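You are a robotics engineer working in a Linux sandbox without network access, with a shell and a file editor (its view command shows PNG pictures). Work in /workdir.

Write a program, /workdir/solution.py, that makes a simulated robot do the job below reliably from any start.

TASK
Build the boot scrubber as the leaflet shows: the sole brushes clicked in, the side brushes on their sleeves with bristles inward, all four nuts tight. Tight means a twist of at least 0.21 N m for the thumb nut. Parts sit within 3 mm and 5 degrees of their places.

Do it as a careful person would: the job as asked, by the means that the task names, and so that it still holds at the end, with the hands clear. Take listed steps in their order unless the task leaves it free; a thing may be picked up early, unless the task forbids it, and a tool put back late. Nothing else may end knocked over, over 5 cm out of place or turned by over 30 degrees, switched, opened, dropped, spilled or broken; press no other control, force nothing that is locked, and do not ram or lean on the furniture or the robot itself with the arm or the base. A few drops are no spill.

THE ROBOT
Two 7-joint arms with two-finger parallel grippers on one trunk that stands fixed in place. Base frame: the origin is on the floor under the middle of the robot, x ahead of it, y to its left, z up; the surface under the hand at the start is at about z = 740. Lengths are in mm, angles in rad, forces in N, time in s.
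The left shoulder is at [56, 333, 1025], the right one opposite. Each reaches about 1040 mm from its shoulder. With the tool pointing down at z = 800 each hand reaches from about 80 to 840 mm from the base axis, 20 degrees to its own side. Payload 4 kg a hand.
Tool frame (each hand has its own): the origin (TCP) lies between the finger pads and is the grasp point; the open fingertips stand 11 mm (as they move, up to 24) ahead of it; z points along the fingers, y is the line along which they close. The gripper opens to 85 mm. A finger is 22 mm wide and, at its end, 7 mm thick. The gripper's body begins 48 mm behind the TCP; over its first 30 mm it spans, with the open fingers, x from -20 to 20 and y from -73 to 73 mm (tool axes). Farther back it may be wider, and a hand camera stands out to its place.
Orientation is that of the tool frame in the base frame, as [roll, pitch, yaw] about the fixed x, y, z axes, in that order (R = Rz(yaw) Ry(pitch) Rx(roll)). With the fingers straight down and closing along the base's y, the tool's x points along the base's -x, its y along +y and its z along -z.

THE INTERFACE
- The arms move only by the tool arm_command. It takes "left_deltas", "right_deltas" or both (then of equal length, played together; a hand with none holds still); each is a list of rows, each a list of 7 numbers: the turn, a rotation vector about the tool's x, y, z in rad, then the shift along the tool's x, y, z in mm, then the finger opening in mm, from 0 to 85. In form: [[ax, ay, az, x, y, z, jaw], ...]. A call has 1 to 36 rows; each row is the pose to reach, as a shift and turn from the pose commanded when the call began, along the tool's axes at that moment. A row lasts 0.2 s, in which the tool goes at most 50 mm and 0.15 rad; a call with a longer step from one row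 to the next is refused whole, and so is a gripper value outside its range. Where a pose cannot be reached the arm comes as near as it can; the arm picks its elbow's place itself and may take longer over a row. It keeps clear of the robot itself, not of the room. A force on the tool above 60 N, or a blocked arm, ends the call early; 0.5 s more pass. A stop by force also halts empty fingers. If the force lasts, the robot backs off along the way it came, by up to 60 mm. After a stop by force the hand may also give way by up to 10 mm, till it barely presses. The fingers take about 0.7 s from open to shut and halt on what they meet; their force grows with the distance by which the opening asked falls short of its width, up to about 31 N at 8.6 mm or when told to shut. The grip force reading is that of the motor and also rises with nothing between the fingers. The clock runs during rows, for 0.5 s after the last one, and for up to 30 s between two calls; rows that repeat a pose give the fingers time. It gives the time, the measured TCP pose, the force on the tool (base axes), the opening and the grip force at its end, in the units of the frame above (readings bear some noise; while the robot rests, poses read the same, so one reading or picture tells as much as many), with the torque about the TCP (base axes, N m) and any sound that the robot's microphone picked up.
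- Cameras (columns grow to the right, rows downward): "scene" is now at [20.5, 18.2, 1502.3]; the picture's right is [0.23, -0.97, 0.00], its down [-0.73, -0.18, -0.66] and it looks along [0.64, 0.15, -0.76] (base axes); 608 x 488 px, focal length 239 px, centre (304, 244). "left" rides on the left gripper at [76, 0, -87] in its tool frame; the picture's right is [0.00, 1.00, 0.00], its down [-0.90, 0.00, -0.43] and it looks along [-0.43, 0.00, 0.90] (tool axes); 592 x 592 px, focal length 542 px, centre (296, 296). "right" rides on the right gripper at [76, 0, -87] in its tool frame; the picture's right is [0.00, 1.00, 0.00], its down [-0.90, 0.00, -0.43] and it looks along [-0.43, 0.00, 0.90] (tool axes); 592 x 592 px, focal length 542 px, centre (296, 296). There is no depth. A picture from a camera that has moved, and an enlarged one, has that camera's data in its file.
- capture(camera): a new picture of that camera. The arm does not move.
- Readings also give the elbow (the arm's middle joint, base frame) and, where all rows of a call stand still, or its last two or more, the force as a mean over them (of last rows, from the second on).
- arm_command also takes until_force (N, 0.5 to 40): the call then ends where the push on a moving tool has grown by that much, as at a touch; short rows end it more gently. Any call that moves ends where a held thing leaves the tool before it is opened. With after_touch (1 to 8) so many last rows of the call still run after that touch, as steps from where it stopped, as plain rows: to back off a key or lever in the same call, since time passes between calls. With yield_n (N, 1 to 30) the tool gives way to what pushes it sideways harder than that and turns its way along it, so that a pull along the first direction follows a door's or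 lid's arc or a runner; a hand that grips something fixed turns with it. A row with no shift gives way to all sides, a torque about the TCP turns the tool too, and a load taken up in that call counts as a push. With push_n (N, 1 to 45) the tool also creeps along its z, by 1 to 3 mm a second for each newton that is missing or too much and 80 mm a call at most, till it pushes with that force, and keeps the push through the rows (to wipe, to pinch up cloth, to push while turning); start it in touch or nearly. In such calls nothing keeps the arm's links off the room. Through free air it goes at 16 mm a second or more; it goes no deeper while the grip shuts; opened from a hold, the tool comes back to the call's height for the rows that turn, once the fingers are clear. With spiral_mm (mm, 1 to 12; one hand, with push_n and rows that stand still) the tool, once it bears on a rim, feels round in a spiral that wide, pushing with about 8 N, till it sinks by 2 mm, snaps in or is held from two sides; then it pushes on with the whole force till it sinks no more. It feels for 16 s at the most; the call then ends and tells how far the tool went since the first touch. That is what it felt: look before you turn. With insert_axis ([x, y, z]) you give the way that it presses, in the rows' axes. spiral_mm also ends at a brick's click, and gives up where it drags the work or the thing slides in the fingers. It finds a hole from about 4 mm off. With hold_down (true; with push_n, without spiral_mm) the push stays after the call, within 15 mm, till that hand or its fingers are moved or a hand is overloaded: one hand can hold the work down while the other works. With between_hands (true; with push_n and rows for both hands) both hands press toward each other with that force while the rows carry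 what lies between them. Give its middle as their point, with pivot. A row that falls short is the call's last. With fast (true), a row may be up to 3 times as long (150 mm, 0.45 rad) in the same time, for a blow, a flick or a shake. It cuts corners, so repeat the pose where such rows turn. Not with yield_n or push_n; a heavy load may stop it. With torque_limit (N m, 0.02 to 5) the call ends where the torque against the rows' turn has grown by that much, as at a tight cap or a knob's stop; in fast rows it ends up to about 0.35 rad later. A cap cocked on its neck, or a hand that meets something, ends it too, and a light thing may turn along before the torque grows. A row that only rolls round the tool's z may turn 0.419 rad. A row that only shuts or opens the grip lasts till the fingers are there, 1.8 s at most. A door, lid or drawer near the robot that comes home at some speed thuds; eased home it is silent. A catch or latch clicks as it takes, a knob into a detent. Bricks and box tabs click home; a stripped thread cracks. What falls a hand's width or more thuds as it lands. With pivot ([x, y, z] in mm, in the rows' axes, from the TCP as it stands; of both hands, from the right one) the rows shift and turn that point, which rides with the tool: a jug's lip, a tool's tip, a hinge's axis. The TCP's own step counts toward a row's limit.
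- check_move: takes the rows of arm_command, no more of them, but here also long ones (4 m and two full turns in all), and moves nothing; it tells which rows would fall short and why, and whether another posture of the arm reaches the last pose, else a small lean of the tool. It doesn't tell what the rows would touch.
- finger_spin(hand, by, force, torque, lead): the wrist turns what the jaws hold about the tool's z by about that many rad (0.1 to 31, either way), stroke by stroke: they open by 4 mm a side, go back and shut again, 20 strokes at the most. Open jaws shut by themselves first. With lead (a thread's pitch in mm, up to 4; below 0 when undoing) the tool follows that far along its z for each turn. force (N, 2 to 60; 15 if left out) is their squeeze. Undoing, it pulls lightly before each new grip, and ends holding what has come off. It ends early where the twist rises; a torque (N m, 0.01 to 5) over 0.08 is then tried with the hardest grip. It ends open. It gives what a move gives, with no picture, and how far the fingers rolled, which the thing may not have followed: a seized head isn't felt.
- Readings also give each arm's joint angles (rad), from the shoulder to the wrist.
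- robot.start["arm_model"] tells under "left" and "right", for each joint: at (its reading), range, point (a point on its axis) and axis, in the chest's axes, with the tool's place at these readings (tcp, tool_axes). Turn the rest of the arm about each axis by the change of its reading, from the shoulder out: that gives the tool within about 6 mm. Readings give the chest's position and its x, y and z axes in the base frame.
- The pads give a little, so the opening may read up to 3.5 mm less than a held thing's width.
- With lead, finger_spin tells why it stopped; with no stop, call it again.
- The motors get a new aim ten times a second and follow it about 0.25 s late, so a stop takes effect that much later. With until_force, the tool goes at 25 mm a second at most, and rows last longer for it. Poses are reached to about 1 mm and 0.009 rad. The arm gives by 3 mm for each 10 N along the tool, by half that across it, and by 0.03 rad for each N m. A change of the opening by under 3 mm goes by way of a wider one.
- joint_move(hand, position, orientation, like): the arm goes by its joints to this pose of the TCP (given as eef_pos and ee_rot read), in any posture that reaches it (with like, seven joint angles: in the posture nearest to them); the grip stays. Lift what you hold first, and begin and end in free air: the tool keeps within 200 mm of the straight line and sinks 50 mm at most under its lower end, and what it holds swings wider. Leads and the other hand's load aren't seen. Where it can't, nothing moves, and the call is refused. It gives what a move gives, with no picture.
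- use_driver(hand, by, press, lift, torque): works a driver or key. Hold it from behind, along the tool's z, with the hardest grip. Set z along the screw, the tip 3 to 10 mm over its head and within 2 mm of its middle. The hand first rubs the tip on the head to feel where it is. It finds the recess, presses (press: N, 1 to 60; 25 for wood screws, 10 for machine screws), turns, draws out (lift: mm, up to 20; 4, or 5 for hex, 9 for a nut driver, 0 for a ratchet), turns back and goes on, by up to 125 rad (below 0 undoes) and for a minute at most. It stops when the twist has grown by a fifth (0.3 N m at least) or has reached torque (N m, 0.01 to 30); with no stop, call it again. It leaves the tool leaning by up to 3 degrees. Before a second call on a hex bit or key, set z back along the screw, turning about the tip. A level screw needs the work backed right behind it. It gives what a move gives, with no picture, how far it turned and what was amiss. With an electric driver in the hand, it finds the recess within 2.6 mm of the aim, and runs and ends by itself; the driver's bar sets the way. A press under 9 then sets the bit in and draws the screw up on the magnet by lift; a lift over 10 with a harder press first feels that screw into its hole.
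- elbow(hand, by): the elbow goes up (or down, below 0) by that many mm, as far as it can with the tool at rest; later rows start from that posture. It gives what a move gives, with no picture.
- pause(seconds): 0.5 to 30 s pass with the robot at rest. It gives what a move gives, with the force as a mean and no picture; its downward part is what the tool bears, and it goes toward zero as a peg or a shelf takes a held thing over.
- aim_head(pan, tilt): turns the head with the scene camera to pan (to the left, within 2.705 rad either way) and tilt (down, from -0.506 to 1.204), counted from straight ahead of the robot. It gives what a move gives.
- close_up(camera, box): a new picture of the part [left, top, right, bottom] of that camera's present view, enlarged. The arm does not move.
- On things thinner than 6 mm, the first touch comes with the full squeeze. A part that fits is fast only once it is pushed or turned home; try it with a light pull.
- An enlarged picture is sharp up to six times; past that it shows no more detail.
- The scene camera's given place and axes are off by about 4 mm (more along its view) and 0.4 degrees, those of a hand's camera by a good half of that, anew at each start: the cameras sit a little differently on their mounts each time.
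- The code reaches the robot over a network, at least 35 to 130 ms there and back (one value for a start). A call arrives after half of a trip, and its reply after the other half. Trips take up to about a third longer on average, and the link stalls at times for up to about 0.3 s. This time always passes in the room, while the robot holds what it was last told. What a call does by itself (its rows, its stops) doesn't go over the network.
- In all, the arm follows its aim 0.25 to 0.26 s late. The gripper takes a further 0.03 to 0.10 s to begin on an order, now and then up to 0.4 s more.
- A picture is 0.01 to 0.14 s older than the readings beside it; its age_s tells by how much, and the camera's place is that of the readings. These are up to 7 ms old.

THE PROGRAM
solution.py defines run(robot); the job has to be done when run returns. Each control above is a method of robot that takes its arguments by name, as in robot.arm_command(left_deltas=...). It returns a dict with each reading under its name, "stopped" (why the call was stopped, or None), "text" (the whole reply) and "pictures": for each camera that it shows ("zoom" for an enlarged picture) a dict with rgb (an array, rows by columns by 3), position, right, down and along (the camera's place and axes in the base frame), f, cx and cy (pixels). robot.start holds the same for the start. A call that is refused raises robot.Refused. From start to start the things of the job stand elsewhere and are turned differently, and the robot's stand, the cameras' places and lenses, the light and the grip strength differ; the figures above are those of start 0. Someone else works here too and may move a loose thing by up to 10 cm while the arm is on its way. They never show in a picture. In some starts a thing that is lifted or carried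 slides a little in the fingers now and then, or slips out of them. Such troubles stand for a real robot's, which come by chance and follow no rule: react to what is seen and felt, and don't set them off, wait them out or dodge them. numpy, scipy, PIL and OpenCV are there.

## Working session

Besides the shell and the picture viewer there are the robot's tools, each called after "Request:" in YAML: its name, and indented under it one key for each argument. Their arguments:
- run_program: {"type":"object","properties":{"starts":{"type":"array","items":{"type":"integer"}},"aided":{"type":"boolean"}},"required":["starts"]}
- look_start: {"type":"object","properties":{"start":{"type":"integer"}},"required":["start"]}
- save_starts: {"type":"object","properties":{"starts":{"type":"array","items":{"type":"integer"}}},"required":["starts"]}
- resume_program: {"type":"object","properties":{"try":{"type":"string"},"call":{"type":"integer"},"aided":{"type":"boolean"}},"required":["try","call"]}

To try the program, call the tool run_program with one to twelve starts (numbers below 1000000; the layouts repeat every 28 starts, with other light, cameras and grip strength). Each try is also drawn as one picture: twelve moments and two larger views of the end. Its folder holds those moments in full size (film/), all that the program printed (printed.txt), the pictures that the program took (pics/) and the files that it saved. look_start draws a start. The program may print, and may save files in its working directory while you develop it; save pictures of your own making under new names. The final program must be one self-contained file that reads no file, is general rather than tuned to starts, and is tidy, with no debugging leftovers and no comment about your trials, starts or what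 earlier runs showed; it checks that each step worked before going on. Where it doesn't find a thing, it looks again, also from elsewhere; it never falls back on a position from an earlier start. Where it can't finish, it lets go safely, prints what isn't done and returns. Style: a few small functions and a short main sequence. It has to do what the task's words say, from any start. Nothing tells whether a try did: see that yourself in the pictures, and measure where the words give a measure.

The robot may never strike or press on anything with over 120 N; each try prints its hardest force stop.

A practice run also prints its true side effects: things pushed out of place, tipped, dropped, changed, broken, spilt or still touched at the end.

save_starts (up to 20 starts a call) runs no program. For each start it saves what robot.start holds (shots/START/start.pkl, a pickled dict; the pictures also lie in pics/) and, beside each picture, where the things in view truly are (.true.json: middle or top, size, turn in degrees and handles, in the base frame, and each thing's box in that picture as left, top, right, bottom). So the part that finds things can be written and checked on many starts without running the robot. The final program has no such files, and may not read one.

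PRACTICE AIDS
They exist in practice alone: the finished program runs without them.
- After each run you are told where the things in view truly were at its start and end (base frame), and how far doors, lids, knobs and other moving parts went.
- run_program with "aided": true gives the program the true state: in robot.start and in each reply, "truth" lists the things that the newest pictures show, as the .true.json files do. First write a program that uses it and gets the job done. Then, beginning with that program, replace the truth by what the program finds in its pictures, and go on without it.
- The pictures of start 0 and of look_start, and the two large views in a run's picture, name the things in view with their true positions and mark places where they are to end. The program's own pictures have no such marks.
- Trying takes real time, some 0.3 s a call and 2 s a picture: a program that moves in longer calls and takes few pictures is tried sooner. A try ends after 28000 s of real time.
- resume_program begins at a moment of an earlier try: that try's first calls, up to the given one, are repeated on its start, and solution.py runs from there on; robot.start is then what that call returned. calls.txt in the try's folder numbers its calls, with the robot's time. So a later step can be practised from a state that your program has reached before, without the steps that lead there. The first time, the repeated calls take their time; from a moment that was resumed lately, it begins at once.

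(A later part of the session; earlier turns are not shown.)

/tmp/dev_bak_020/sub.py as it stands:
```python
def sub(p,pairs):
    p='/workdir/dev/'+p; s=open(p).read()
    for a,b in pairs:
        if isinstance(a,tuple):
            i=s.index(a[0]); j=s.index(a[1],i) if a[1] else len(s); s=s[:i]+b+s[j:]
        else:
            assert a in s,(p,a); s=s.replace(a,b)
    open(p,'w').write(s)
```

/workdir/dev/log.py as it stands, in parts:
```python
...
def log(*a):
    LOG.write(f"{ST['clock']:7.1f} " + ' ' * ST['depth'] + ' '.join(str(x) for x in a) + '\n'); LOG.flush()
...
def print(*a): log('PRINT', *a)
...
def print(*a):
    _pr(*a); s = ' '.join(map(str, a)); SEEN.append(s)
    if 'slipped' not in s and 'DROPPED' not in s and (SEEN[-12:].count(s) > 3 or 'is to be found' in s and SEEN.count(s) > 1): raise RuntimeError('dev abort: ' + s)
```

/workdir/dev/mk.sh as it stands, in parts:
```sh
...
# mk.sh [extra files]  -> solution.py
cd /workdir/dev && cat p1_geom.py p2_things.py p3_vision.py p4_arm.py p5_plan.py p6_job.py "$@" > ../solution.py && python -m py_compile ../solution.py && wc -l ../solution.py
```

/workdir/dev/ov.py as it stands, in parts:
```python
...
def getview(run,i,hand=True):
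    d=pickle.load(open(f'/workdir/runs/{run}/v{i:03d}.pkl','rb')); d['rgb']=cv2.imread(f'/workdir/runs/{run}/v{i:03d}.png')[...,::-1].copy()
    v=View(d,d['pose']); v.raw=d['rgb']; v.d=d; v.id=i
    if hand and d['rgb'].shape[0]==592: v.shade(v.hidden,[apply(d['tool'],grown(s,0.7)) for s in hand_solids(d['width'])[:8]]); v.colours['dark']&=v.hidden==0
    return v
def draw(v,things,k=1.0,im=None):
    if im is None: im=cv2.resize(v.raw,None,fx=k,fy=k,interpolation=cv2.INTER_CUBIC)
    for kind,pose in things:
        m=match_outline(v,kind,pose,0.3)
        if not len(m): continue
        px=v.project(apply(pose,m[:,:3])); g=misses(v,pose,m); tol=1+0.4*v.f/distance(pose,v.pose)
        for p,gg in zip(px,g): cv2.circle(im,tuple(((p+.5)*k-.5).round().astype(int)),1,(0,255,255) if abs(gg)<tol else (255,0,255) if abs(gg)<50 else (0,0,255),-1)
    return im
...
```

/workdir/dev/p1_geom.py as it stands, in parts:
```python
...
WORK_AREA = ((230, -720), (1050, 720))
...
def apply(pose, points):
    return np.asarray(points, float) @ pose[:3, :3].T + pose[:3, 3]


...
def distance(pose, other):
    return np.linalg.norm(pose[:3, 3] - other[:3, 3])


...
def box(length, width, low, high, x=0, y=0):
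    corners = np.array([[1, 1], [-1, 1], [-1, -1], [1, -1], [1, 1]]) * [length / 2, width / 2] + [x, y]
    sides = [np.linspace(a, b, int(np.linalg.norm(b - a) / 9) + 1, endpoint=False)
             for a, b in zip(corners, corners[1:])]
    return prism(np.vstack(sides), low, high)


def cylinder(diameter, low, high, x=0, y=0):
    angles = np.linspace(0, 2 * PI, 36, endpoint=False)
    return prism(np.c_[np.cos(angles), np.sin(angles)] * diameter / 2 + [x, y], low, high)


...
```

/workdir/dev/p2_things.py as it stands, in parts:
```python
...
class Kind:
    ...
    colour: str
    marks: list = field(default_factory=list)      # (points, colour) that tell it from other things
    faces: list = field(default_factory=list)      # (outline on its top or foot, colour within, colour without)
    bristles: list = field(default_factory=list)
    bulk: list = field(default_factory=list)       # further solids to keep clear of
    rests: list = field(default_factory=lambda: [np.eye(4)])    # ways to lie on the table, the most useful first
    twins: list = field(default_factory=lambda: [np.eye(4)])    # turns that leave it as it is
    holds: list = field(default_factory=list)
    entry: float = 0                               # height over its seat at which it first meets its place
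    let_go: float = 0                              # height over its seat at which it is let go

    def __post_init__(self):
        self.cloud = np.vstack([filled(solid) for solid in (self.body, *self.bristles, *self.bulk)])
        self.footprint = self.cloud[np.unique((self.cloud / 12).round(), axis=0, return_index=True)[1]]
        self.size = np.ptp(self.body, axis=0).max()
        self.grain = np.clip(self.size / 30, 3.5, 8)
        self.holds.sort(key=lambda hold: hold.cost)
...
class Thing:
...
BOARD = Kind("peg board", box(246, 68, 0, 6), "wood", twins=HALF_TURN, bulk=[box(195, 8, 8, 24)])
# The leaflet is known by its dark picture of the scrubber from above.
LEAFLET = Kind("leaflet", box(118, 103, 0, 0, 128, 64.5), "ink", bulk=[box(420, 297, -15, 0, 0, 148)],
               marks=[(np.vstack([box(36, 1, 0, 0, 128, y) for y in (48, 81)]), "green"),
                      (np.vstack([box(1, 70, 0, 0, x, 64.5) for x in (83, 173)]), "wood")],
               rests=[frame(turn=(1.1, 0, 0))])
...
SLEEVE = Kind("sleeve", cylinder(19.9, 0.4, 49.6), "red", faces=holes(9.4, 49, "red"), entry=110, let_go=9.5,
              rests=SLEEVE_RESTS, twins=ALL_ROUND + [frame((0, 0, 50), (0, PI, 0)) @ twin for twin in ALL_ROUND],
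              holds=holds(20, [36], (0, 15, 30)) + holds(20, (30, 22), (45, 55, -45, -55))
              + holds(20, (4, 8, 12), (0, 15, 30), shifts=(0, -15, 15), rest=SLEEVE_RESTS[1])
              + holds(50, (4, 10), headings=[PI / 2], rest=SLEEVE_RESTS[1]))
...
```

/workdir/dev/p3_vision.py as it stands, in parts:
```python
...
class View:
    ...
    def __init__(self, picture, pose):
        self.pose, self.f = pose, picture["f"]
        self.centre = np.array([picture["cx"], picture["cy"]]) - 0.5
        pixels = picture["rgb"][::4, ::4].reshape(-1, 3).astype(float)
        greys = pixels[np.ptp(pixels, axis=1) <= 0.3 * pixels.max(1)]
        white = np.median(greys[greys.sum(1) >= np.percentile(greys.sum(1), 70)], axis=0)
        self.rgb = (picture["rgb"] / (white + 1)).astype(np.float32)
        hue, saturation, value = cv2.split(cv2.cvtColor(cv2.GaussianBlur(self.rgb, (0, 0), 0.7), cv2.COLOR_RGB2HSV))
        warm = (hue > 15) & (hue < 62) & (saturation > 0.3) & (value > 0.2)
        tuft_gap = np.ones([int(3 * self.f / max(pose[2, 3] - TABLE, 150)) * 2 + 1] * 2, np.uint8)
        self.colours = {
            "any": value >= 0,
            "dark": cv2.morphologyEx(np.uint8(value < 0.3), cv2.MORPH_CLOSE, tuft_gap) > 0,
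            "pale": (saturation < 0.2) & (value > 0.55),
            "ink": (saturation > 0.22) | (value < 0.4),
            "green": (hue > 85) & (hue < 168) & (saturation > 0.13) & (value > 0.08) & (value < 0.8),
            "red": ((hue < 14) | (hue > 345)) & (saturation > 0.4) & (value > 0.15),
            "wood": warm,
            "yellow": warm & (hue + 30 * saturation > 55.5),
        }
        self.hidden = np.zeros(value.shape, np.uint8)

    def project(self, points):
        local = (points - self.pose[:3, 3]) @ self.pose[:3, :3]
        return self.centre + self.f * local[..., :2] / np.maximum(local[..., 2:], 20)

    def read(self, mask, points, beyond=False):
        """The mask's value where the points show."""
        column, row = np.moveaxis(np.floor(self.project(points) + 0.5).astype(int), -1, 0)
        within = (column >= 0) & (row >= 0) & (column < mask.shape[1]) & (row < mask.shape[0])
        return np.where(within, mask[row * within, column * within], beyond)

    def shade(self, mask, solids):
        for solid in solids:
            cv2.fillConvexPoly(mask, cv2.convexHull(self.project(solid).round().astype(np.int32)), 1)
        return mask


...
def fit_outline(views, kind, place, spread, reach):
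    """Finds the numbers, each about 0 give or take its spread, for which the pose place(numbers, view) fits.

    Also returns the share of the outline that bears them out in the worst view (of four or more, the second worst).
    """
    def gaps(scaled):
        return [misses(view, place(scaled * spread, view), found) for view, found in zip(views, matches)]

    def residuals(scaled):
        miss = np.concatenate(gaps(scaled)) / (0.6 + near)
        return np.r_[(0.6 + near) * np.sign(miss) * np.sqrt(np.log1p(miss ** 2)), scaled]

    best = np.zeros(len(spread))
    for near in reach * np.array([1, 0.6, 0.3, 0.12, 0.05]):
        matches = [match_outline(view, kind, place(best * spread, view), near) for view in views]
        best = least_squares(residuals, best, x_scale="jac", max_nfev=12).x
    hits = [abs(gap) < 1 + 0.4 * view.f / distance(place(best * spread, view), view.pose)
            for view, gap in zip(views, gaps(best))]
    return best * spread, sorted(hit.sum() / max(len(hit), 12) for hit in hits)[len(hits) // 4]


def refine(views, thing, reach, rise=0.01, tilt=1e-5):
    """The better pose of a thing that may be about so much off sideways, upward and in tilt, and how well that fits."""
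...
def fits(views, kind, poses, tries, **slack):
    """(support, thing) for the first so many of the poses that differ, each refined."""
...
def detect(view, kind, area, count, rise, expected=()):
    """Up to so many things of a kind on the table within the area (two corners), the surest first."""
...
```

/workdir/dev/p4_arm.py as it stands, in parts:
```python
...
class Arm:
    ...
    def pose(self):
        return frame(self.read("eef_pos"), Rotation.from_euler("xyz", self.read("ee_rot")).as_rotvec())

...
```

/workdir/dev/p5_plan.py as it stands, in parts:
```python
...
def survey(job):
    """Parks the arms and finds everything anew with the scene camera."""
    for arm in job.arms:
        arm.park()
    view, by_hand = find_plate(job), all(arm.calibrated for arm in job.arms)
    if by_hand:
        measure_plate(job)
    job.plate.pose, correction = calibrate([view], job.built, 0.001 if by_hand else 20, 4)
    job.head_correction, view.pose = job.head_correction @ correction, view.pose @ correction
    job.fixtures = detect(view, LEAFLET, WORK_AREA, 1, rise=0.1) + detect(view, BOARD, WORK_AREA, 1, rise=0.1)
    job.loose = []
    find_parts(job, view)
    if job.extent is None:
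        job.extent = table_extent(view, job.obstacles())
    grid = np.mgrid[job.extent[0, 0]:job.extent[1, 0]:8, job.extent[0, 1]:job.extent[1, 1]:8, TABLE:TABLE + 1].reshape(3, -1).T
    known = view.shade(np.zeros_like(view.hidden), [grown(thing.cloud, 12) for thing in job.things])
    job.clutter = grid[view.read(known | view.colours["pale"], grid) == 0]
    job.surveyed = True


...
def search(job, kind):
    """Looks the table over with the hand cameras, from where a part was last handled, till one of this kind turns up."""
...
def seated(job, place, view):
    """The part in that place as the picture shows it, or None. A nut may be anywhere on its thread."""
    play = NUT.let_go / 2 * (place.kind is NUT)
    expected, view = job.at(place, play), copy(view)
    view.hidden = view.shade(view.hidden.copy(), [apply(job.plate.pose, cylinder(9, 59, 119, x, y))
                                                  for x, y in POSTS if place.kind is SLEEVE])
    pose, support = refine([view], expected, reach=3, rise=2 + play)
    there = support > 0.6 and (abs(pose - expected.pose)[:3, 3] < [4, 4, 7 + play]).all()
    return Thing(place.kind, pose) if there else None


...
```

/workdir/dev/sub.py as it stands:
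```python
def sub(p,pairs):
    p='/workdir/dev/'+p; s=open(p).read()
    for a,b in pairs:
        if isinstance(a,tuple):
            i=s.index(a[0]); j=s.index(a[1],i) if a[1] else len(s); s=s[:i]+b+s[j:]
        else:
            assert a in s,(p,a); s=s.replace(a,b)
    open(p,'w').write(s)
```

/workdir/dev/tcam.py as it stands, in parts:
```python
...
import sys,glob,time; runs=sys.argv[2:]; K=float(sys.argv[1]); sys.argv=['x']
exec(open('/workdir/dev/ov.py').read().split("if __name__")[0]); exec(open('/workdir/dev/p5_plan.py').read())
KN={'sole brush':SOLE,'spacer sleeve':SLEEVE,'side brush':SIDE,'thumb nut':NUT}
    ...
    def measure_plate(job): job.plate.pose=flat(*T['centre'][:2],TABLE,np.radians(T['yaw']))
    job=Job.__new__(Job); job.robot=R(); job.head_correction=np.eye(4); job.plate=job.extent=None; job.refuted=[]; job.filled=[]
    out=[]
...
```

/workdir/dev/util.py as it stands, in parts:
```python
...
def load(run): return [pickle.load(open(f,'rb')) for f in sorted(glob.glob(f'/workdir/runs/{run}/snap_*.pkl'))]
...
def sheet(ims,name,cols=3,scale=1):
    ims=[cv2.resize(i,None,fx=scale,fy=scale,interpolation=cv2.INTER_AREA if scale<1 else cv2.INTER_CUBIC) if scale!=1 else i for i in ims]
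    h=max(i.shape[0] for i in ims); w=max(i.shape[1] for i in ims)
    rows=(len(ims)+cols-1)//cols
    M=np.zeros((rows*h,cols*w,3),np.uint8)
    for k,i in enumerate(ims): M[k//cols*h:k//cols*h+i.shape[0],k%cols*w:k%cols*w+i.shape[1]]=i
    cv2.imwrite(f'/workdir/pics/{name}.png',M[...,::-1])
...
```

```bash
cd /workdir; cat > /tmp/a.py <<'E'
import sys,glob,time; sys.argv=['x']
exec(open('/workdir/dev/ov.py').read().split("if __name__")[0])
ims=[]
for run,i in [('020_start58',2),('020_start58',16),('020_start60',2),('019_start55',2),('025_start100',2),('025_start108',2),('019_start38',16),('025_start111',16)]:
    F=pickle.load(open(f'/workdir/runs/{run}/fits.pkl','rb')); fs=[f for f in F if f['ids']==[i] and f['kind']=='leaflet']
    f=max(fs,key=lambda f:f['sup']); v=getview(run,i); v.pose=f['cams'][0]
    print(run,[round(f['sup'],2) for f in fs],f['poses'][0][:3,3].round())
    c=(v.project(apply(f['poses'][0],(128,64,0)))*4).astype(int)
    im=draw(v,[(LEAFLET,f['poses'][0])],4)[c[1]-180:c[1]+180,c[0]-200:c[0]+200]; ims.append(im)
sheet(ims,'a',4)
E
python /tmp/a.py
```

```text
020_start58 [np.float64(0.59), np.float64(0.59), np.float64(0.48), np.float64(0.59), np.float64(0.5)] [774. -36. 740.]
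020_start58 [np.float64(0.71), np.float64(0.72), np.float64(0.51), np.float64(0.71), np.float64(0.4)] [759. -38. 740.]
020_start60 [np.float64(0.67), np.float64(0.66), np.float64(0.69), np.float64(0.25)] [ 938. -144.  740.]
019_start55 [np.float64(0.7), np.float64(0.7), np.float64(0.7), np.float64(0.48), np.float64(0.5)] [785.   9. 740.]
025_start100 [np.float64(0.71), np.float64(0.73), np.float64(0.71)] [ 833. -127.  740.]
025_start108 [np.float64(0.76), np.float64(0.76), np.float64(0.76), np.float64(0.55), np.float64(0.64)] [784.  88. 740.]
019_start38 [np.float64(0.8), np.float64(0.8), np.float64(0.82), np.float64(0.31), np.float64(0.43)] [787.   2. 740.]
025_start111 [np.float64(0.99)] [783.  10. 740.]
```

View /workdir/pics/a.png

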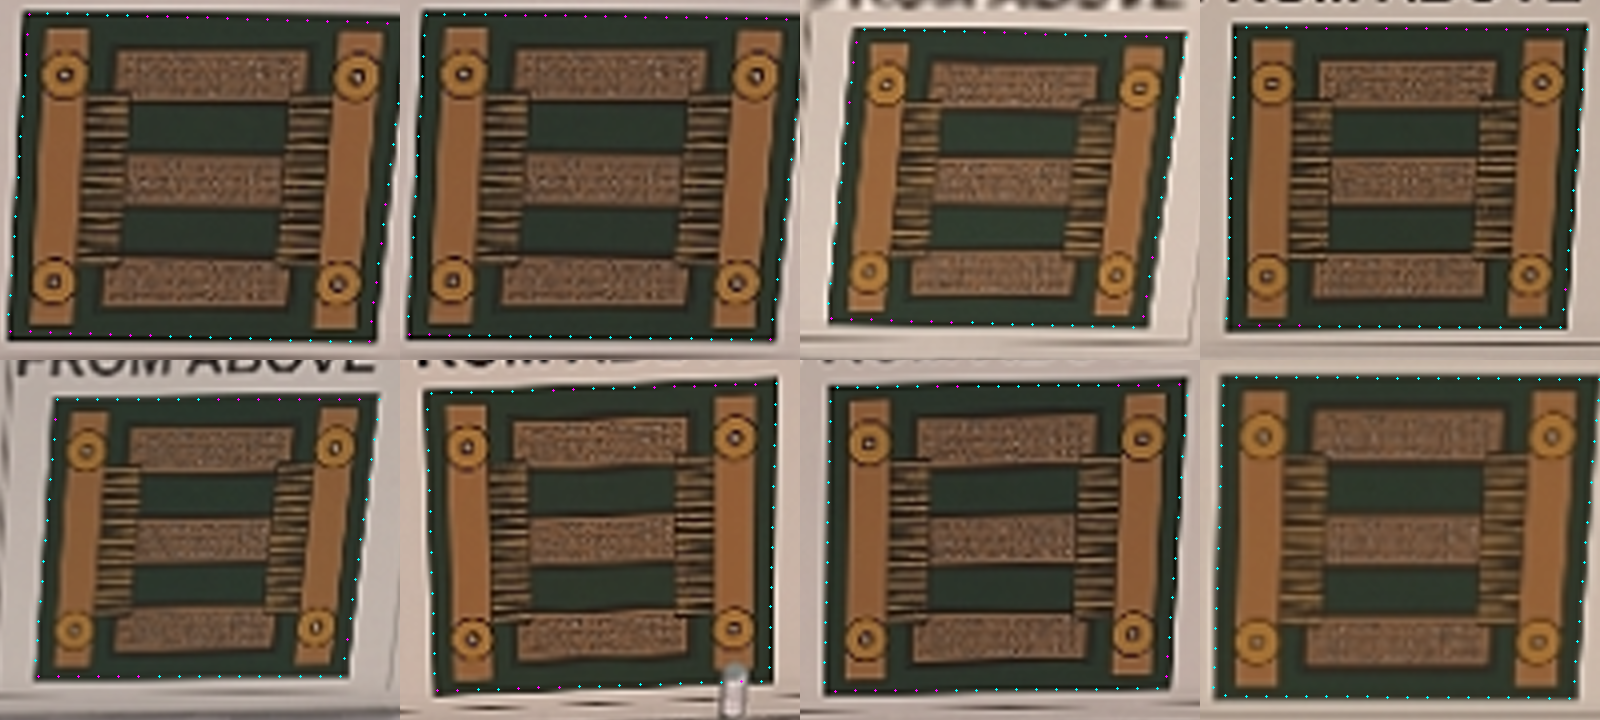

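```bash
cd /workdir; cat > /tmp/a.py <<'E'
import sys,glob,time,re; sys.argv=['x']
exec(open('/workdir/dev/ov.py').read().split("if __name__")[0])
ims=[]
for run,t in [('020_start60','818.8'),('020_start64','547.1'),('019_start54','638.4'),('025_start108','453.7'),('019_start38','547.5'),('025_start101','628.6'),('025_start100','519.3'),('025_start102','483.1')]:
    l=[l for l in open(f'/workdir/runs/{run}/log.txt') if l.split()[0]==t and ('fit sleeve' in l or 'detect sleeve' in l)][0]
    i=int(re.search(r'sleeve \[?(\d+)',l)[1])
    F=pickle.load(open(f'/workdir/runs/{run}/fits.pkl','rb')); fs=[f for f in F if f['ids']==[i] and f['kind']=='sleeve']
    f=max(fs,key=lambda f:f['sup']); v=getview(run,i); v.pose=f['cams'][0]
    print(run,[round(float(f['sup']),2) for f in fs],f['poses'][0][:3,3].round())
    c=(v.project(apply(f['poses'][0],(0,0,25)))*2.2).astype(int)
    im=draw(v,[(SLEEVE,f['poses'][0])],2.2)[max(c[1]-180,0):c[1]+180,max(c[0]-200,0):c[0]+200]; ims.append(cv2.resize(im,(400,360)))
sheet(ims,'a',4)
E
python /tmp/a.py
```

```text
020_start60 [0.66] [527.  62. 750.]
020_start64 [0.66] [ 474. -212.  749.]
019_start54 [0.67] [ 537. -226.  749.]
025_start108 [0.68] [652. 100. 749.]
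019_start38 [0.61, 0.63] [696. 585. 740.]
025_start101 [0.69, 0.69] [711. 349. 740.]
025_start100 [0.68, 0.7] [714.  33. 740.]
025_start102 [0.7, 0.7] [725. 297. 739.]
```

View /workdir/pics/a.png

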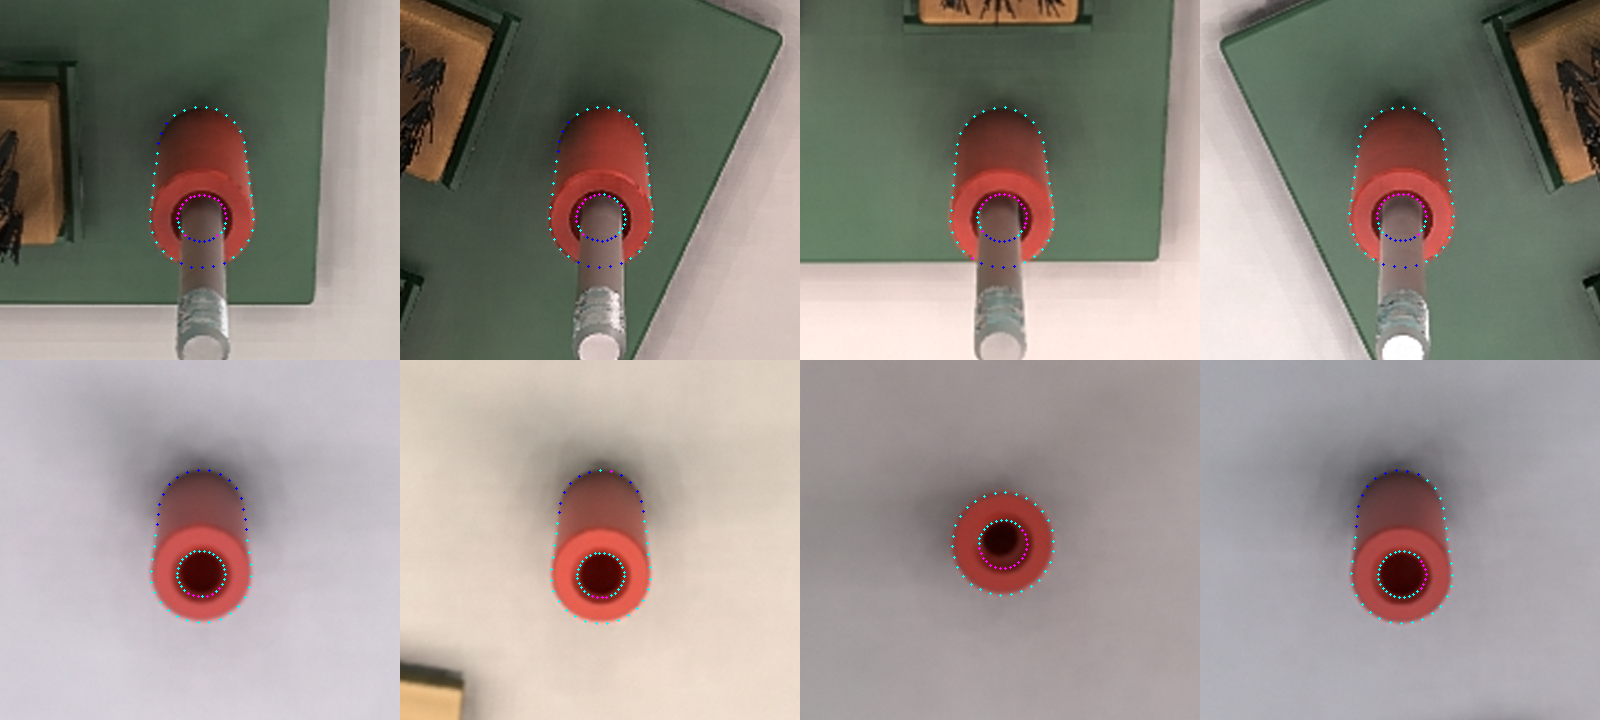

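```bash
cd /workdir; cat dev/thv.py; cat > /tmp/a.py <<'E'
import sys,glob,time,re; sys.argv=['x']
exec(open('/workdir/dev/ov.py').read().split("if __name__")[0])
for run,t in [('019_start38','547.5'),('025_start101','628.6'),('025_start102','483.1'),('020_start64','547.1')]:
    l=[l for l in open(f'/workdir/runs/{run}/log.txt') if l.split()[0]==t and ('fit sleeve' in l or 'detect sleeve' in l)][0]
    i=int(re.search(r'sleeve \[?(\d+)',l)[1])
    F=pickle.load(open(f'/workdir/runs/{run}/fits.pkl','rb')); fs=[f for f in F if f['ids']==[i] and f['kind']=='sleeve']
    f=max(fs,key=lambda f:f['sup']); v=getview(run,i); v.pose=f['cams'][0]
    c=v.project(apply(f['poses'][0],(0,0,3))).astype(int)
    hsv=cv2.cvtColor(cv2.GaussianBlur(v.rgb,(0,0),.7),cv2.COLOR_RGB2HSV)
    print(run,[f"{h:.0f}/{s:.2f}/{x:.2f}" for h,s,x in hsv[c[1],c[0]:c[0]+32:2]])
E
python /tmp/a.py; cat > /tmp/b.py <<'E'
import glob,re
for k in ('nut','sleeve','sole brush','side brush'):
    v=[]
    for d in glob.glob('/workdir/runs/0[12]*/log.txt'):
        if int(d.split('/')[3][:3])<16: continue
        ctx=''
        for l in open(d):
            m=re.search(r'> (\w+)',l)
            if m: ctx=m[1]
            m=re.search(r'fit %s \[\d+\] sup ([\d.]+)'%k,l)
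            if m and ctx=='measure_plate' and float(m[1])>0.2: v.append((float(m[1]),d.split('/')[3],l.split()[0]))
    print(k,sorted(v)[:14])
E
python /tmp/b.py
```

```text
"""thv.py run...: re-run the hand-view detections of logged runs against the truth"""
import sys,glob,time; runs=sys.argv[1:]; sys.argv=['x']
exec(open('/workdir/dev/ov.py').read().split("if __name__")[0])
KN={'sole brush':SOLE,'spacer sleeve':SLEEVE,'side brush':SIDE,'thumb nut':NUT}
MID={SOLE:(0,0,22.5),SLEEVE:(0,0,25),SIDE:(0,0,22),NUT:(0,0,8)}
def rank(t): return int(np.argmin([min(np.linalg.norm((r@w)[2,:3]-t.pose[2,:3]) for w in t.kind.twins) for r in t.kind.rests]))
for run in runs:
    F=pickle.load(open(f'/workdir/runs/{run}/fits.pkl','rb')); seen=set(); n=0; out=[]
    for f in F:
        if not f['det'] or len(f['ids'])>1 or f['ids'][0] in seen or KINDS.get(f['kind']) not in MID: continue
        i=f['ids'][0]; seen.add(i); v=getview(run,i)
        if v.raw.shape[0]!=592: continue
        kind=KINDS[f['kind']]; c=apply(f['poses'][0],MID[kind]); T=[t for t in v.d['truth'] if KN.get(t['name']) is kind]
        if not T or np.linalg.norm(v.d['tool'][:2,3]-c[:2])>130 or v.d['tool'][2,3]>945: continue
        t=min(T,key=lambda t:np.linalg.norm(t['centre']-c))
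        c=c+np.random.randn(3)*4; found=detect(v,kind,(c[:2]-40,c[:2]+40),2,1.5); n+=1
        if not found: out.append(f"\n  v{i} {kind.name} NONE {t['centre']} tilt {t['tilt']}"); continue
        th=min(found,key=lambda th:np.linalg.norm(apply(th.pose,MID[kind])-t['centre'])); e=np.linalg.norm(apply(th.pose,MID[kind])-t['centre'])
        false=[apply(o.pose,MID[kind]).round().tolist() for o in found if min(np.linalg.norm(apply(o.pose,MID[kind])-u['centre']) for u in T)>15]
        if e>3.5 or rank(th) or false: out.append(f"\n  v{i} {kind.name} e{e:.0f} r{rank(th)} {t['centre']} tilt {t['tilt']} {'FALSE' if false else ''} {false or ''}")
    print(run,n,*out,flush=True)
019_start38 ['3/0.45/0.59', '4/0.45/0.59', '4/0.44/0.59', '5/0.43/0.59', '4/0.42/0.59', '4/0.40/0.59', '4/0.39/0.58', '5/0.38/0.59', '4/0.37/0.61', '4/0.34/0.63', '3/0.22/0.64', '352/0.08/0.64', '316/0.03/0.64', '297/0.02/0.67', '301/0.01/0.70', '307/0.01/0.73']
025_start101 ['5/0.46/0.58', '5/0.46/0.59', '6/0.46/0.59', '6/0.46/0.59', '6/0.45/0.60', '5/0.44/0.60', '5/0.42/0.61', '5/0.41/0.62', '5/0.40/0.64', '5/0.34/0.64', '5/0.17/0.67', '12/0.06/0.67', '22/0.04/0.69', '16/0.03/0.71', '0/0.02/0.74', '359/0.02/0.76']
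025_start102 ['4/0.44/0.57', '4/0.45/0.57', '4/0.45/0.58', '4/0.45/0.59', '4/0.46/0.61', '3/0.46/0.63', '4/0.47/0.67', '4/0.46/0.69', '4/0.44/0.72', '2/0.40/0.73', '0/0.23/0.71', '356/0.07/0.68', '352/0.03/0.70', '343/0.02/0.74', '351/0.02/0.77', '352/0.03/0.80']
020_start64 ['6/0.65/0.69', '6/0.65/0.71', '6/0.65/0.73', '6/0.64/0.73', '6/0.63/0.75', '6/0.63/0.76', '6/0.62/0.77', '6/0.61/0.79', '6/0.60/0.78', '6/0.58/0.77', '11/0.44/0.62', '92/0.14/0.40', '138/0.18/0.43', '138/0.19/0.45', '141/0.20/0.46', '142/0.21/0.46']
nut [(0.24, '017_start18', '1069.4'), (0.25, '025_start108', '1091.5'), (0.27, '020_start64', '1102.2'), (0.42, '017_start18', '1069.4')]
sleeve [(0.95, '017_start26', '1633.7'), (0.98, '020_start63', '363.2')]
sole brush [(0.56, '017_start15', '310.2'), (0.59, '017_start15', '310.2'), (0.77, '017_start7', '349.6'), (0.9, '018_start38', '284.2'), (0.98, '025_start105', '480.2'), (1.0, '017_start7', '497.5'), (1.0, '025_start105', '231.4'), (1.0, '025_start108', '231.7')]
side brush [(0.21, '017_start15', '886.9')]
```

```bash
cd /workdir; cat > /tmp/e.py <<'E'
exec(open('dev/sub.py').read())
sub('p2_things.py',[("""    entry: float = 0  ""","""    slop: float = 0.4                              # by how much its outline may differ from this one
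    entry: float = 0  """),
("""bulk=[box(420, 297, -15, 0, 0, 148)],
""","""bulk=[box(420, 297, -15, 0, 0, 148)], slop=3,
""")])
sub('p3_vision.py',[("1 + 0.4 * view.f / distance(place","1 + kind.slop * view.f / distance(place"),("(saturation > 0.4) & (value > 0.15)","(saturation > 0.3) & (value > 0.15)")])
sub('p5_plan.py',[("cylinder(9, 59, 119, x, y)","cylinder(12, 57, 119, x, y)")])
E
python /tmp/e.py; cat > /tmp/a.py <<'E'
import sys,glob,time,re; runs=sys.argv[1:]; sys.argv=['x']
exec(open('/workdir/dev/ov.py').read().split("if __name__")[0]); exec(open('/workdir/dev/p5_plan.py').read())
for run in runs:
    F=pickle.load(open(f'/workdir/runs/{run}/fits.pkl','rb')); out=[]
    for i in (2,16):
        fs=[f for f in F if f['ids']==[i] and f['kind']=='leaflet']; v=getview(run,i); v.pose=fs[0]['cams'][0]
        sups=[]; _f=fits
        def fits(*a,**k): r=_f(*a,**k); sups.extend((round(float(s),2),t.pose[:2,3].round()) for s,t in r); return r
        r=detect(v,LEAFLET,WORK_AREA,1,.1); fits=_f
        other=[s for s,p in sups if np.linalg.norm(p-r[0].pose[:2,3])>60]
        out.append(f"L {max(s for s,p in sups)} {r[0].pose[:2,3].round()} y{np.degrees(np.arctan2(r[0].pose[1,0],r[0].pose[0,0])):.0f} other {max(other,default=0)}")
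    T=[(t['centre'],t['yaw']) for t in v.d['truth'] if t['name']=='leaflet']
    S=[];Q=[]
    for f in F:
        if f['kind']=='sleeve' and len(f['ids'])==1 and f['sup']>.6 and f['sup']<.8:
            v=getview(run,f['ids'][0]); v.pose=f['cams'][0]
            if v.raw.shape[0]!=592: continue
            th=Thing(SLEEVE,f['poses'][0])
            if not f['det']: v.shade(v.hidden,[apply(th.pose,cylinder(12,48,110))])
            (Q if f['det'] else S).append(round(float(refine([v],th,3,2)[1]),2))
    print(run,*out,T,'seated',min(S,default=1),'take',min(Q,default=1),flush=True)
E
(python /tmp/a.py 020_start5{6,7,8,9} 020_start6{0,1,2,3,4} 019_start{38,55,54} > /tmp/c1.txt 2>&1 &) ; python /tmp/a.py $(cd runs; ls -d 025*) >/tmp/c2.txt 2>&1; sleep 8; cat /tmp/c1.txt /tmp/c2.txt
```

```text
020_start56 L 0.98 [748. 119.] y-89 other 0 L 1.0 [748. 121.] y-89 other 0 [] seated 0.74 take 1
020_start57 L 0.99 [ 853. -164.] y-92 other 0 L 1.0 [ 861. -172.] y-93 other 0 [] seated 0.75 take 1
020_start58 L 1.0 [774. -36.] y-93 other 0 L 1.0 [759. -38.] y-91 other 0 [] seated 0.81 take 0.9
020_start59 L 1.0 [ 821. -108.] y-94 other 0 L 1.0 [ 818. -104.] y-94 other 0 [] seated 0.88 take 0.75
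020_start60 L 1.0 [ 938. -144.] y-92 other 0 L 1.0 [ 925. -141.] y-92 other 0 [] seated 0.91 take 0.83
020_start61 L 1.0 [884.  29.] y-91 other 0 L 1.0 [881.  36.] y-91 other 0 [] seated 0.75 take 1.0
020_start62 L 1.0 [792.  49.] y-93 other 0 L 1.0 [799.  53.] y-93 other 0 [] seated 0.69 take 1.0
020_start63 L 1.0 [771.  53.] y-87 other 0 L 1.0 [771.  56.] y-87 other 0 [] seated 0.94 take 1
020_start64 L 0.98 [867. -92.] y-89 other 0 L 0.98 [ 877. -105.] y-90 other 0 [] seated 0.82 take 0.93
019_start38 L 1.0 [781.   8.] y-88 other 0 L 1.0 [786.   2.] y-89 other 0 [] seated 0.91 take 0.97
019_start55 L 1.0 [785.   9.] y-91 other 0 L 1.0 [782.  10.] y-90 other 0 [] seated 0.75 take 0.91
019_start54 L 1.0 [ 934. -206.] y-86 other 0 L 0.98 [ 915. -196.] y-85 other 0 [] seated 1.0 take 1
025_start100 L 1.0 [ 834. -127.] y-91 other 0 L 1.0 [ 819. -128.] y-91 other 0 [] seated 0.81 take 0.7
025_start101 L 1.0 [ 732. -105.] y-86 other 0 L 0.98 [ 722. -102.] y-86 other 0 [] seated 1.0 take 0.9
025_start102 L 0.98 [ 832. -176.] y-86 other 0 L 0.98 [ 813. -177.] y-86 other 0 [] seated 0.97 take 0.91
025_start103 L 1.0 [ 908. -117.] y-96 other 0 L 1.0 [ 898. -117.] y-96 other 0 [] seated 1.0 take 1
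025_start104 L 1.0 [825. -43.] y-84 other 0 L 1.0 [824. -44.] y-84 other 0 [] seated 1.0 take 1
025_start105 L 1.0 [832.  44.] y-92 other 0 L 0.98 [823.  37.] y-92 other 0 [] seated 1 take 0.81
025_start106 L 0.97 [894.  -8.] y-90 other 0 L 0.98 [873.  -8.] y-89 other 0 [] seated 0.94 take 1
025_start107 L 1.0 [830. -91.] y-88 other 0 L 1.0 [815. -90.] y-88 other 0 [] seated 1.0 take 1
025_start108 L 1.0 [784.  88.] y-88 other 0 L 1.0 [769.  79.] y-87 other 0 [] seated 0.97 take 1
025_start109 L 1.0 [842.  11.] y-89 other 0 L 0.99 [829.  12.] y-89 other 0 [] seated 0.94 take 1
025_start110 L 1.0 [ 928. -196.] y-86 other 0 L 1.0 [ 915. -195.] y-86 other 0 [] seated 0.97 take 0.94
025_start111 L 1.0 [790.   8.] y-91 other 0 L 1.0 [783.  10.] y-90 other 0 [] seated 0.81 take 1
```

Request:
save_starts:
  starts: [200,201,202,203,204,205,206,207,208,209,210,211,212,213,214,215,216,217,218,219]

```text
shots/200: start.pkl, pics/000_scene.true.json, pics/000_right.true.json, pics/000_left.true.json
shots/201: start.pkl, pics/000_scene.true.json, pics/000_right.true.json, pics/000_left.true.json
shots/202: start.pkl, pics/000_scene.true.json, pics/000_right.true.json, pics/000_left.true.json
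shots/203: start.pkl, pics/000_scene.true.json, pics/000_right.true.json, pics/000_left.true.json
shots/204: start.pkl, pics/000_scene.true.json, pics/000_right.true.json, pics/000_left.true.json
shots/205: start.pkl, pics/000_scene.true.json, pics/000_right.true.json, pics/000_left.true.json
shots/206: start.pkl, pics/000_scene.true.json, pics/000_right.true.json, pics/000_left.true.json
shots/207: start.pkl, pics/000_scene.true.json, pics/000_right.true.json, pics/000_left.true.json
shots/208: start.pkl, pics/000_scene.true.json, pics/000_right.true.json, pics/000_left.true.json
shots/209: start.pkl, pics/000_scene.true.json, pics/000_right.true.json, pics/000_left.true.json
shots/210: start.pkl, pics/000_scene.true.json, pics/000_right.true.json, pics/000_left.true.json
shots/211: start.pkl, pics/000_scene.true.json, pics/000_right.true.json, pics/000_left.true.json
shots/212: start.pkl, pics/000_scene.true.json, pics/000_right.true.json, pics/000_left.true.json
shots/213: start.pkl, pics/000_scene.true.json, pics/000_right.true.json, pics/000_left.true.json
shots/214: start.pkl, pics/000_scene.true.json, pics/000_right.true.json, pics/000_left.true.json
shots/215: start.pkl, pics/000_scene.true.json, pics/000_right.true.json, pics/000_left.true.json
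shots/216: start.pkl, pics/000_scene.true.json, pics/000_right.true.json, pics/000_left.true.json
shots/217: start.pkl, pics/000_scene.true.json, pics/000_right.true.json, pics/000_left.true.json
shots/218: start.pkl, pics/000_scene.true.json, pics/000_right.true.json, pics/000_left.true.json
shots/219: start.pkl, pics/000_scene.true.json, pics/000_right.true.json, pics/000_left.true.json
```

Request:
save_starts:
  starts: [220,221,222,223,224,225,226,227,228,229,230,231,232,233,234,235,236,237,238,239]

```text
shots/220: start.pkl, pics/000_scene.true.json, pics/000_right.true.json, pics/000_left.true.json
shots/221: start.pkl, pics/000_scene.true.json, pics/000_right.true.json, pics/000_left.true.json
shots/222: start.pkl, pics/000_scene.true.json, pics/000_right.true.json, pics/000_left.true.json
shots/223: start.pkl, pics/000_scene.true.json, pics/000_right.true.json, pics/000_left.true.json
shots/224: start.pkl, pics/000_scene.true.json, pics/000_right.true.json, pics/000_left.true.json
shots/225: start.pkl, pics/000_scene.true.json, pics/000_right.true.json, pics/000_left.true.json
shots/226: start.pkl, pics/000_scene.true.json, pics/000_right.true.json, pics/000_left.true.json
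shots/227: start.pkl, pics/000_scene.true.json, pics/000_right.true.json, pics/000_left.true.json
shots/228: start.pkl, pics/000_scene.true.json, pics/000_right.true.json, pics/000_left.true.json
shots/229: start.pkl, pics/000_scene.true.json, pics/000_right.true.json, pics/000_left.true.json
shots/230: start.pkl, pics/000_scene.true.json, pics/000_right.true.json, pics/000_left.true.json
shots/231: start.pkl, pics/000_scene.true.json, pics/000_right.true.json, pics/000_left.true.json
shots/232: start.pkl, pics/000_scene.true.json, pics/000_right.true.json, pics/000_left.true.json
shots/233: start.pkl, pics/000_scene.true.json, pics/000_right.true.json, pics/000_left.true.json
shots/234: start.pkl, pics/000_scene.true.json, pics/000_right.true.json, pics/000_left.true.json
shots/235: start.pkl, pics/000_scene.true.json, pics/000_right.true.json, pics/000_left.true.json
shots/236: start.pkl, pics/000_scene.true.json, pics/000_right.true.json, pics/000_left.true.json
shots/237: start.pkl, pics/000_scene.true.json, pics/000_right.true.json, pics/000_left.true.json
shots/238: start.pkl, pics/000_scene.true.json, pics/000_right.true.json, pics/000_left.true.json
shots/239: start.pkl, pics/000_scene.true.json, pics/000_right.true.json, pics/000_left.true.json
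```

Request:
save_starts:
  starts: [240,241,242,243,244,245,246,247,248,249,250,251,252,253,254,255,256,257,258,259]

```text
shots/240: start.pkl, pics/000_scene.true.json, pics/000_right.true.json, pics/000_left.true.json
shots/241: start.pkl, pics/000_scene.true.json, pics/000_right.true.json, pics/000_left.true.json
shots/242: start.pkl, pics/000_scene.true.json, pics/000_right.true.json, pics/000_left.true.json
shots/243: start.pkl, pics/000_scene.true.json, pics/000_right.true.json, pics/000_left.true.json
shots/244: start.pkl, pics/000_scene.true.json, pics/000_right.true.json, pics/000_left.true.json
shots/245: start.pkl, pics/000_scene.true.json, pics/000_right.true.json, pics/000_left.true.json
shots/246: start.pkl, pics/000_scene.true.json, pics/000_right.true.json, pics/000_left.true.json
shots/247: start.pkl, pics/000_scene.true.json, pics/000_right.true.json, pics/000_left.true.json
shots/248: start.pkl, pics/000_scene.true.json, pics/000_right.true.json, pics/000_left.true.json
shots/249: start.pkl, pics/000_scene.true.json, pics/000_right.true.json, pics/000_left.true.json
shots/250: start.pkl, pics/000_scene.true.json, pics/000_right.true.json, pics/000_left.true.json
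shots/251: start.pkl, pics/000_scene.true.json, pics/000_right.true.json, pics/000_left.true.json
shots/252: start.pkl, pics/000_scene.true.json, pics/000_right.true.json, pics/000_left.true.json
shots/253: start.pkl, pics/000_scene.true.json, pics/000_right.true.json, pics/000_left.true.json
shots/254: start.pkl, pics/000_scene.true.json, pics/000_right.true.json, pics/000_left.true.json
shots/255: start.pkl, pics/000_scene.true.json, pics/000_right.true.json, pics/000_left.true.json
shots/256: start.pkl, pics/000_scene.true.json, pics/000_right.true.json, pics/000_left.true.json
shots/257: start.pkl, pics/000_scene.true.json, pics/000_right.true.json, pics/000_left.true.json
shots/258: start.pkl, pics/000_scene.true.json, pics/000_right.true.json, pics/000_left.true.json
shots/259: start.pkl, pics/000_scene.true.json, pics/000_right.true.json, pics/000_left.true.json
```

```bash
cd /workdir; cat > /tmp/e.py <<'E'
exec(open('dev/sub.py').read())
sub('p5_plan.py',[("""    job.fixtures = detect(view, LEAFLET, WORK_AREA, 1, rise=0.1) + detect(view, BOARD, WORK_AREA, 1, rise=0.1)
""","""    job.fixtures = [thing for kind in (LEAFLET, BOARD) for thing in detect(view, kind, WORK_AREA, 1, rise=0.1)
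                    or [old for old in job.fixtures if old.kind is kind]]
""")])
E
python /tmp/e.py; sed -i 's/job.plate=job.extent=None;/job.plate=job.extent=None; job.fixtures=[];/' dev/tcam.py; ls shots/200 shots/200/pics; cat shots/200/pics/*left.true.json | head -30
```

```text
shots/200:
pics
start.pkl

shots/200/pics:
000_left.json
000_left.png
000_left.true.json
000_right.json
000_right.png
000_right.true.json
000_scene.json
000_scene.png
000_scene.true.json
{"time_s": 0.0, "things": [{"name": "scrubber plate", "centre": [688.0, 15.0, 799.0], "size": [240.0, 210.0, 119.0], "yaw": -116.0, "tilt": 0, "foot_top_z": [740.0, 859.0], "box": [0, 322, 143, 450]}, {"name": "side brush", "centre": [562.0, -215.0, 762.0], "size": [190.0, 56.0, 44.0], "yaw": -19.0, "tilt": 0, "foot_top_z": [740.0, 784.0]}, {"name": "side brush", "centre": [578.0, -433.0, 762.0], "size": [190.0, 56.0, 44.0], "yaw": -165.0, "tilt": 0, "foot_top_z": [740.0, 784.0]}, {"name": "spacer sleeve", "centre": [619.0, 454.0, 765.0], "size": [20.0, 19.0, 50.0], "yaw": 81.0, "tilt": 0, "foot_top_z": [740.0, 790.0], "box": [460, 339, 503, 393]}, {"name": "spacer sleeve", "centre": [708.0, 265.0, 765.0], "size": [20.0, 19.0, 50.0], "yaw": -127.0, "tilt": 0, "foot_top_z": [740.0, 790.0], "box": [240, 423, 266, 478]}, {"name": "spacer sleeve", "centre": [753.0, 219.0, 765.0], "size": [20.0, 19.0, 50.0], "yaw": 3.0, "tilt": 0, "foot_top_z": [740.0, 790.0], "box": [189, 460, 219, 516]}, {"name": "spacer sleeve", "centre": [546.0, 459.0, 765.0], "size": [20.0, 19.0, 50.0], "yaw": -68.0, "tilt": 0, "foot_top_z": [740.0, 790.0], "box": [479, 260, 527, 310]}, {"name": "sole brush", "centre": [617.0, 233.0, 762.0], "size": [120.0, 32.0, 45.0], "yaw": 174.0, "tilt": 0, "foot_top_z": [740.0, 785.0], "box": [190, 282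, 237, 432]}, {"name": "sole brush", "centre": [908.0, 210.0, 762.0], "size": [120.0, 32.0, 45.0], "yaw": -171.0, "tilt": 0, "foot_top_z": [740.0, 785.0], "box": [179, 537, 229, 592]}, {"name": "sole brush", "centre": [491.0, -18.0, 762.0], "size": [120.0, 32.0, 45.0], "yaw": 101.0, "tilt": 0, "foot_top_z": [740.0, 785.0]}, {"name": "thumb nut", "centre": [869.0, -288.0, 748.0], "size": [30.0, 29.0, 16.0], "yaw": -55.0, "tilt": 0, "foot_top_z": [740.0, 756.0]}, {"name": "thumb nut", "centre": [787.0, -261.0, 748.0], "size": [30.0, 29.0, 16.0], "yaw": -13.0, "tilt": 0, "foot_top_z": [740.0, 756.0]}, {"name": "thumb nut", "centre": [753.0, -511.0, 748.0], "size": [30.0, 29.0, 16.0], "yaw": -133.0, "tilt": 0, "foot_top_z": [740.0, 756.0]}, {"name": "thumb nut", "centre": [729.0, -370.0, 748.0], "size": [30.0, 29.0, 16.0], "yaw": 67.0, "tilt": 0, "foot_top_z": [740.0, 756.0]}]}
```

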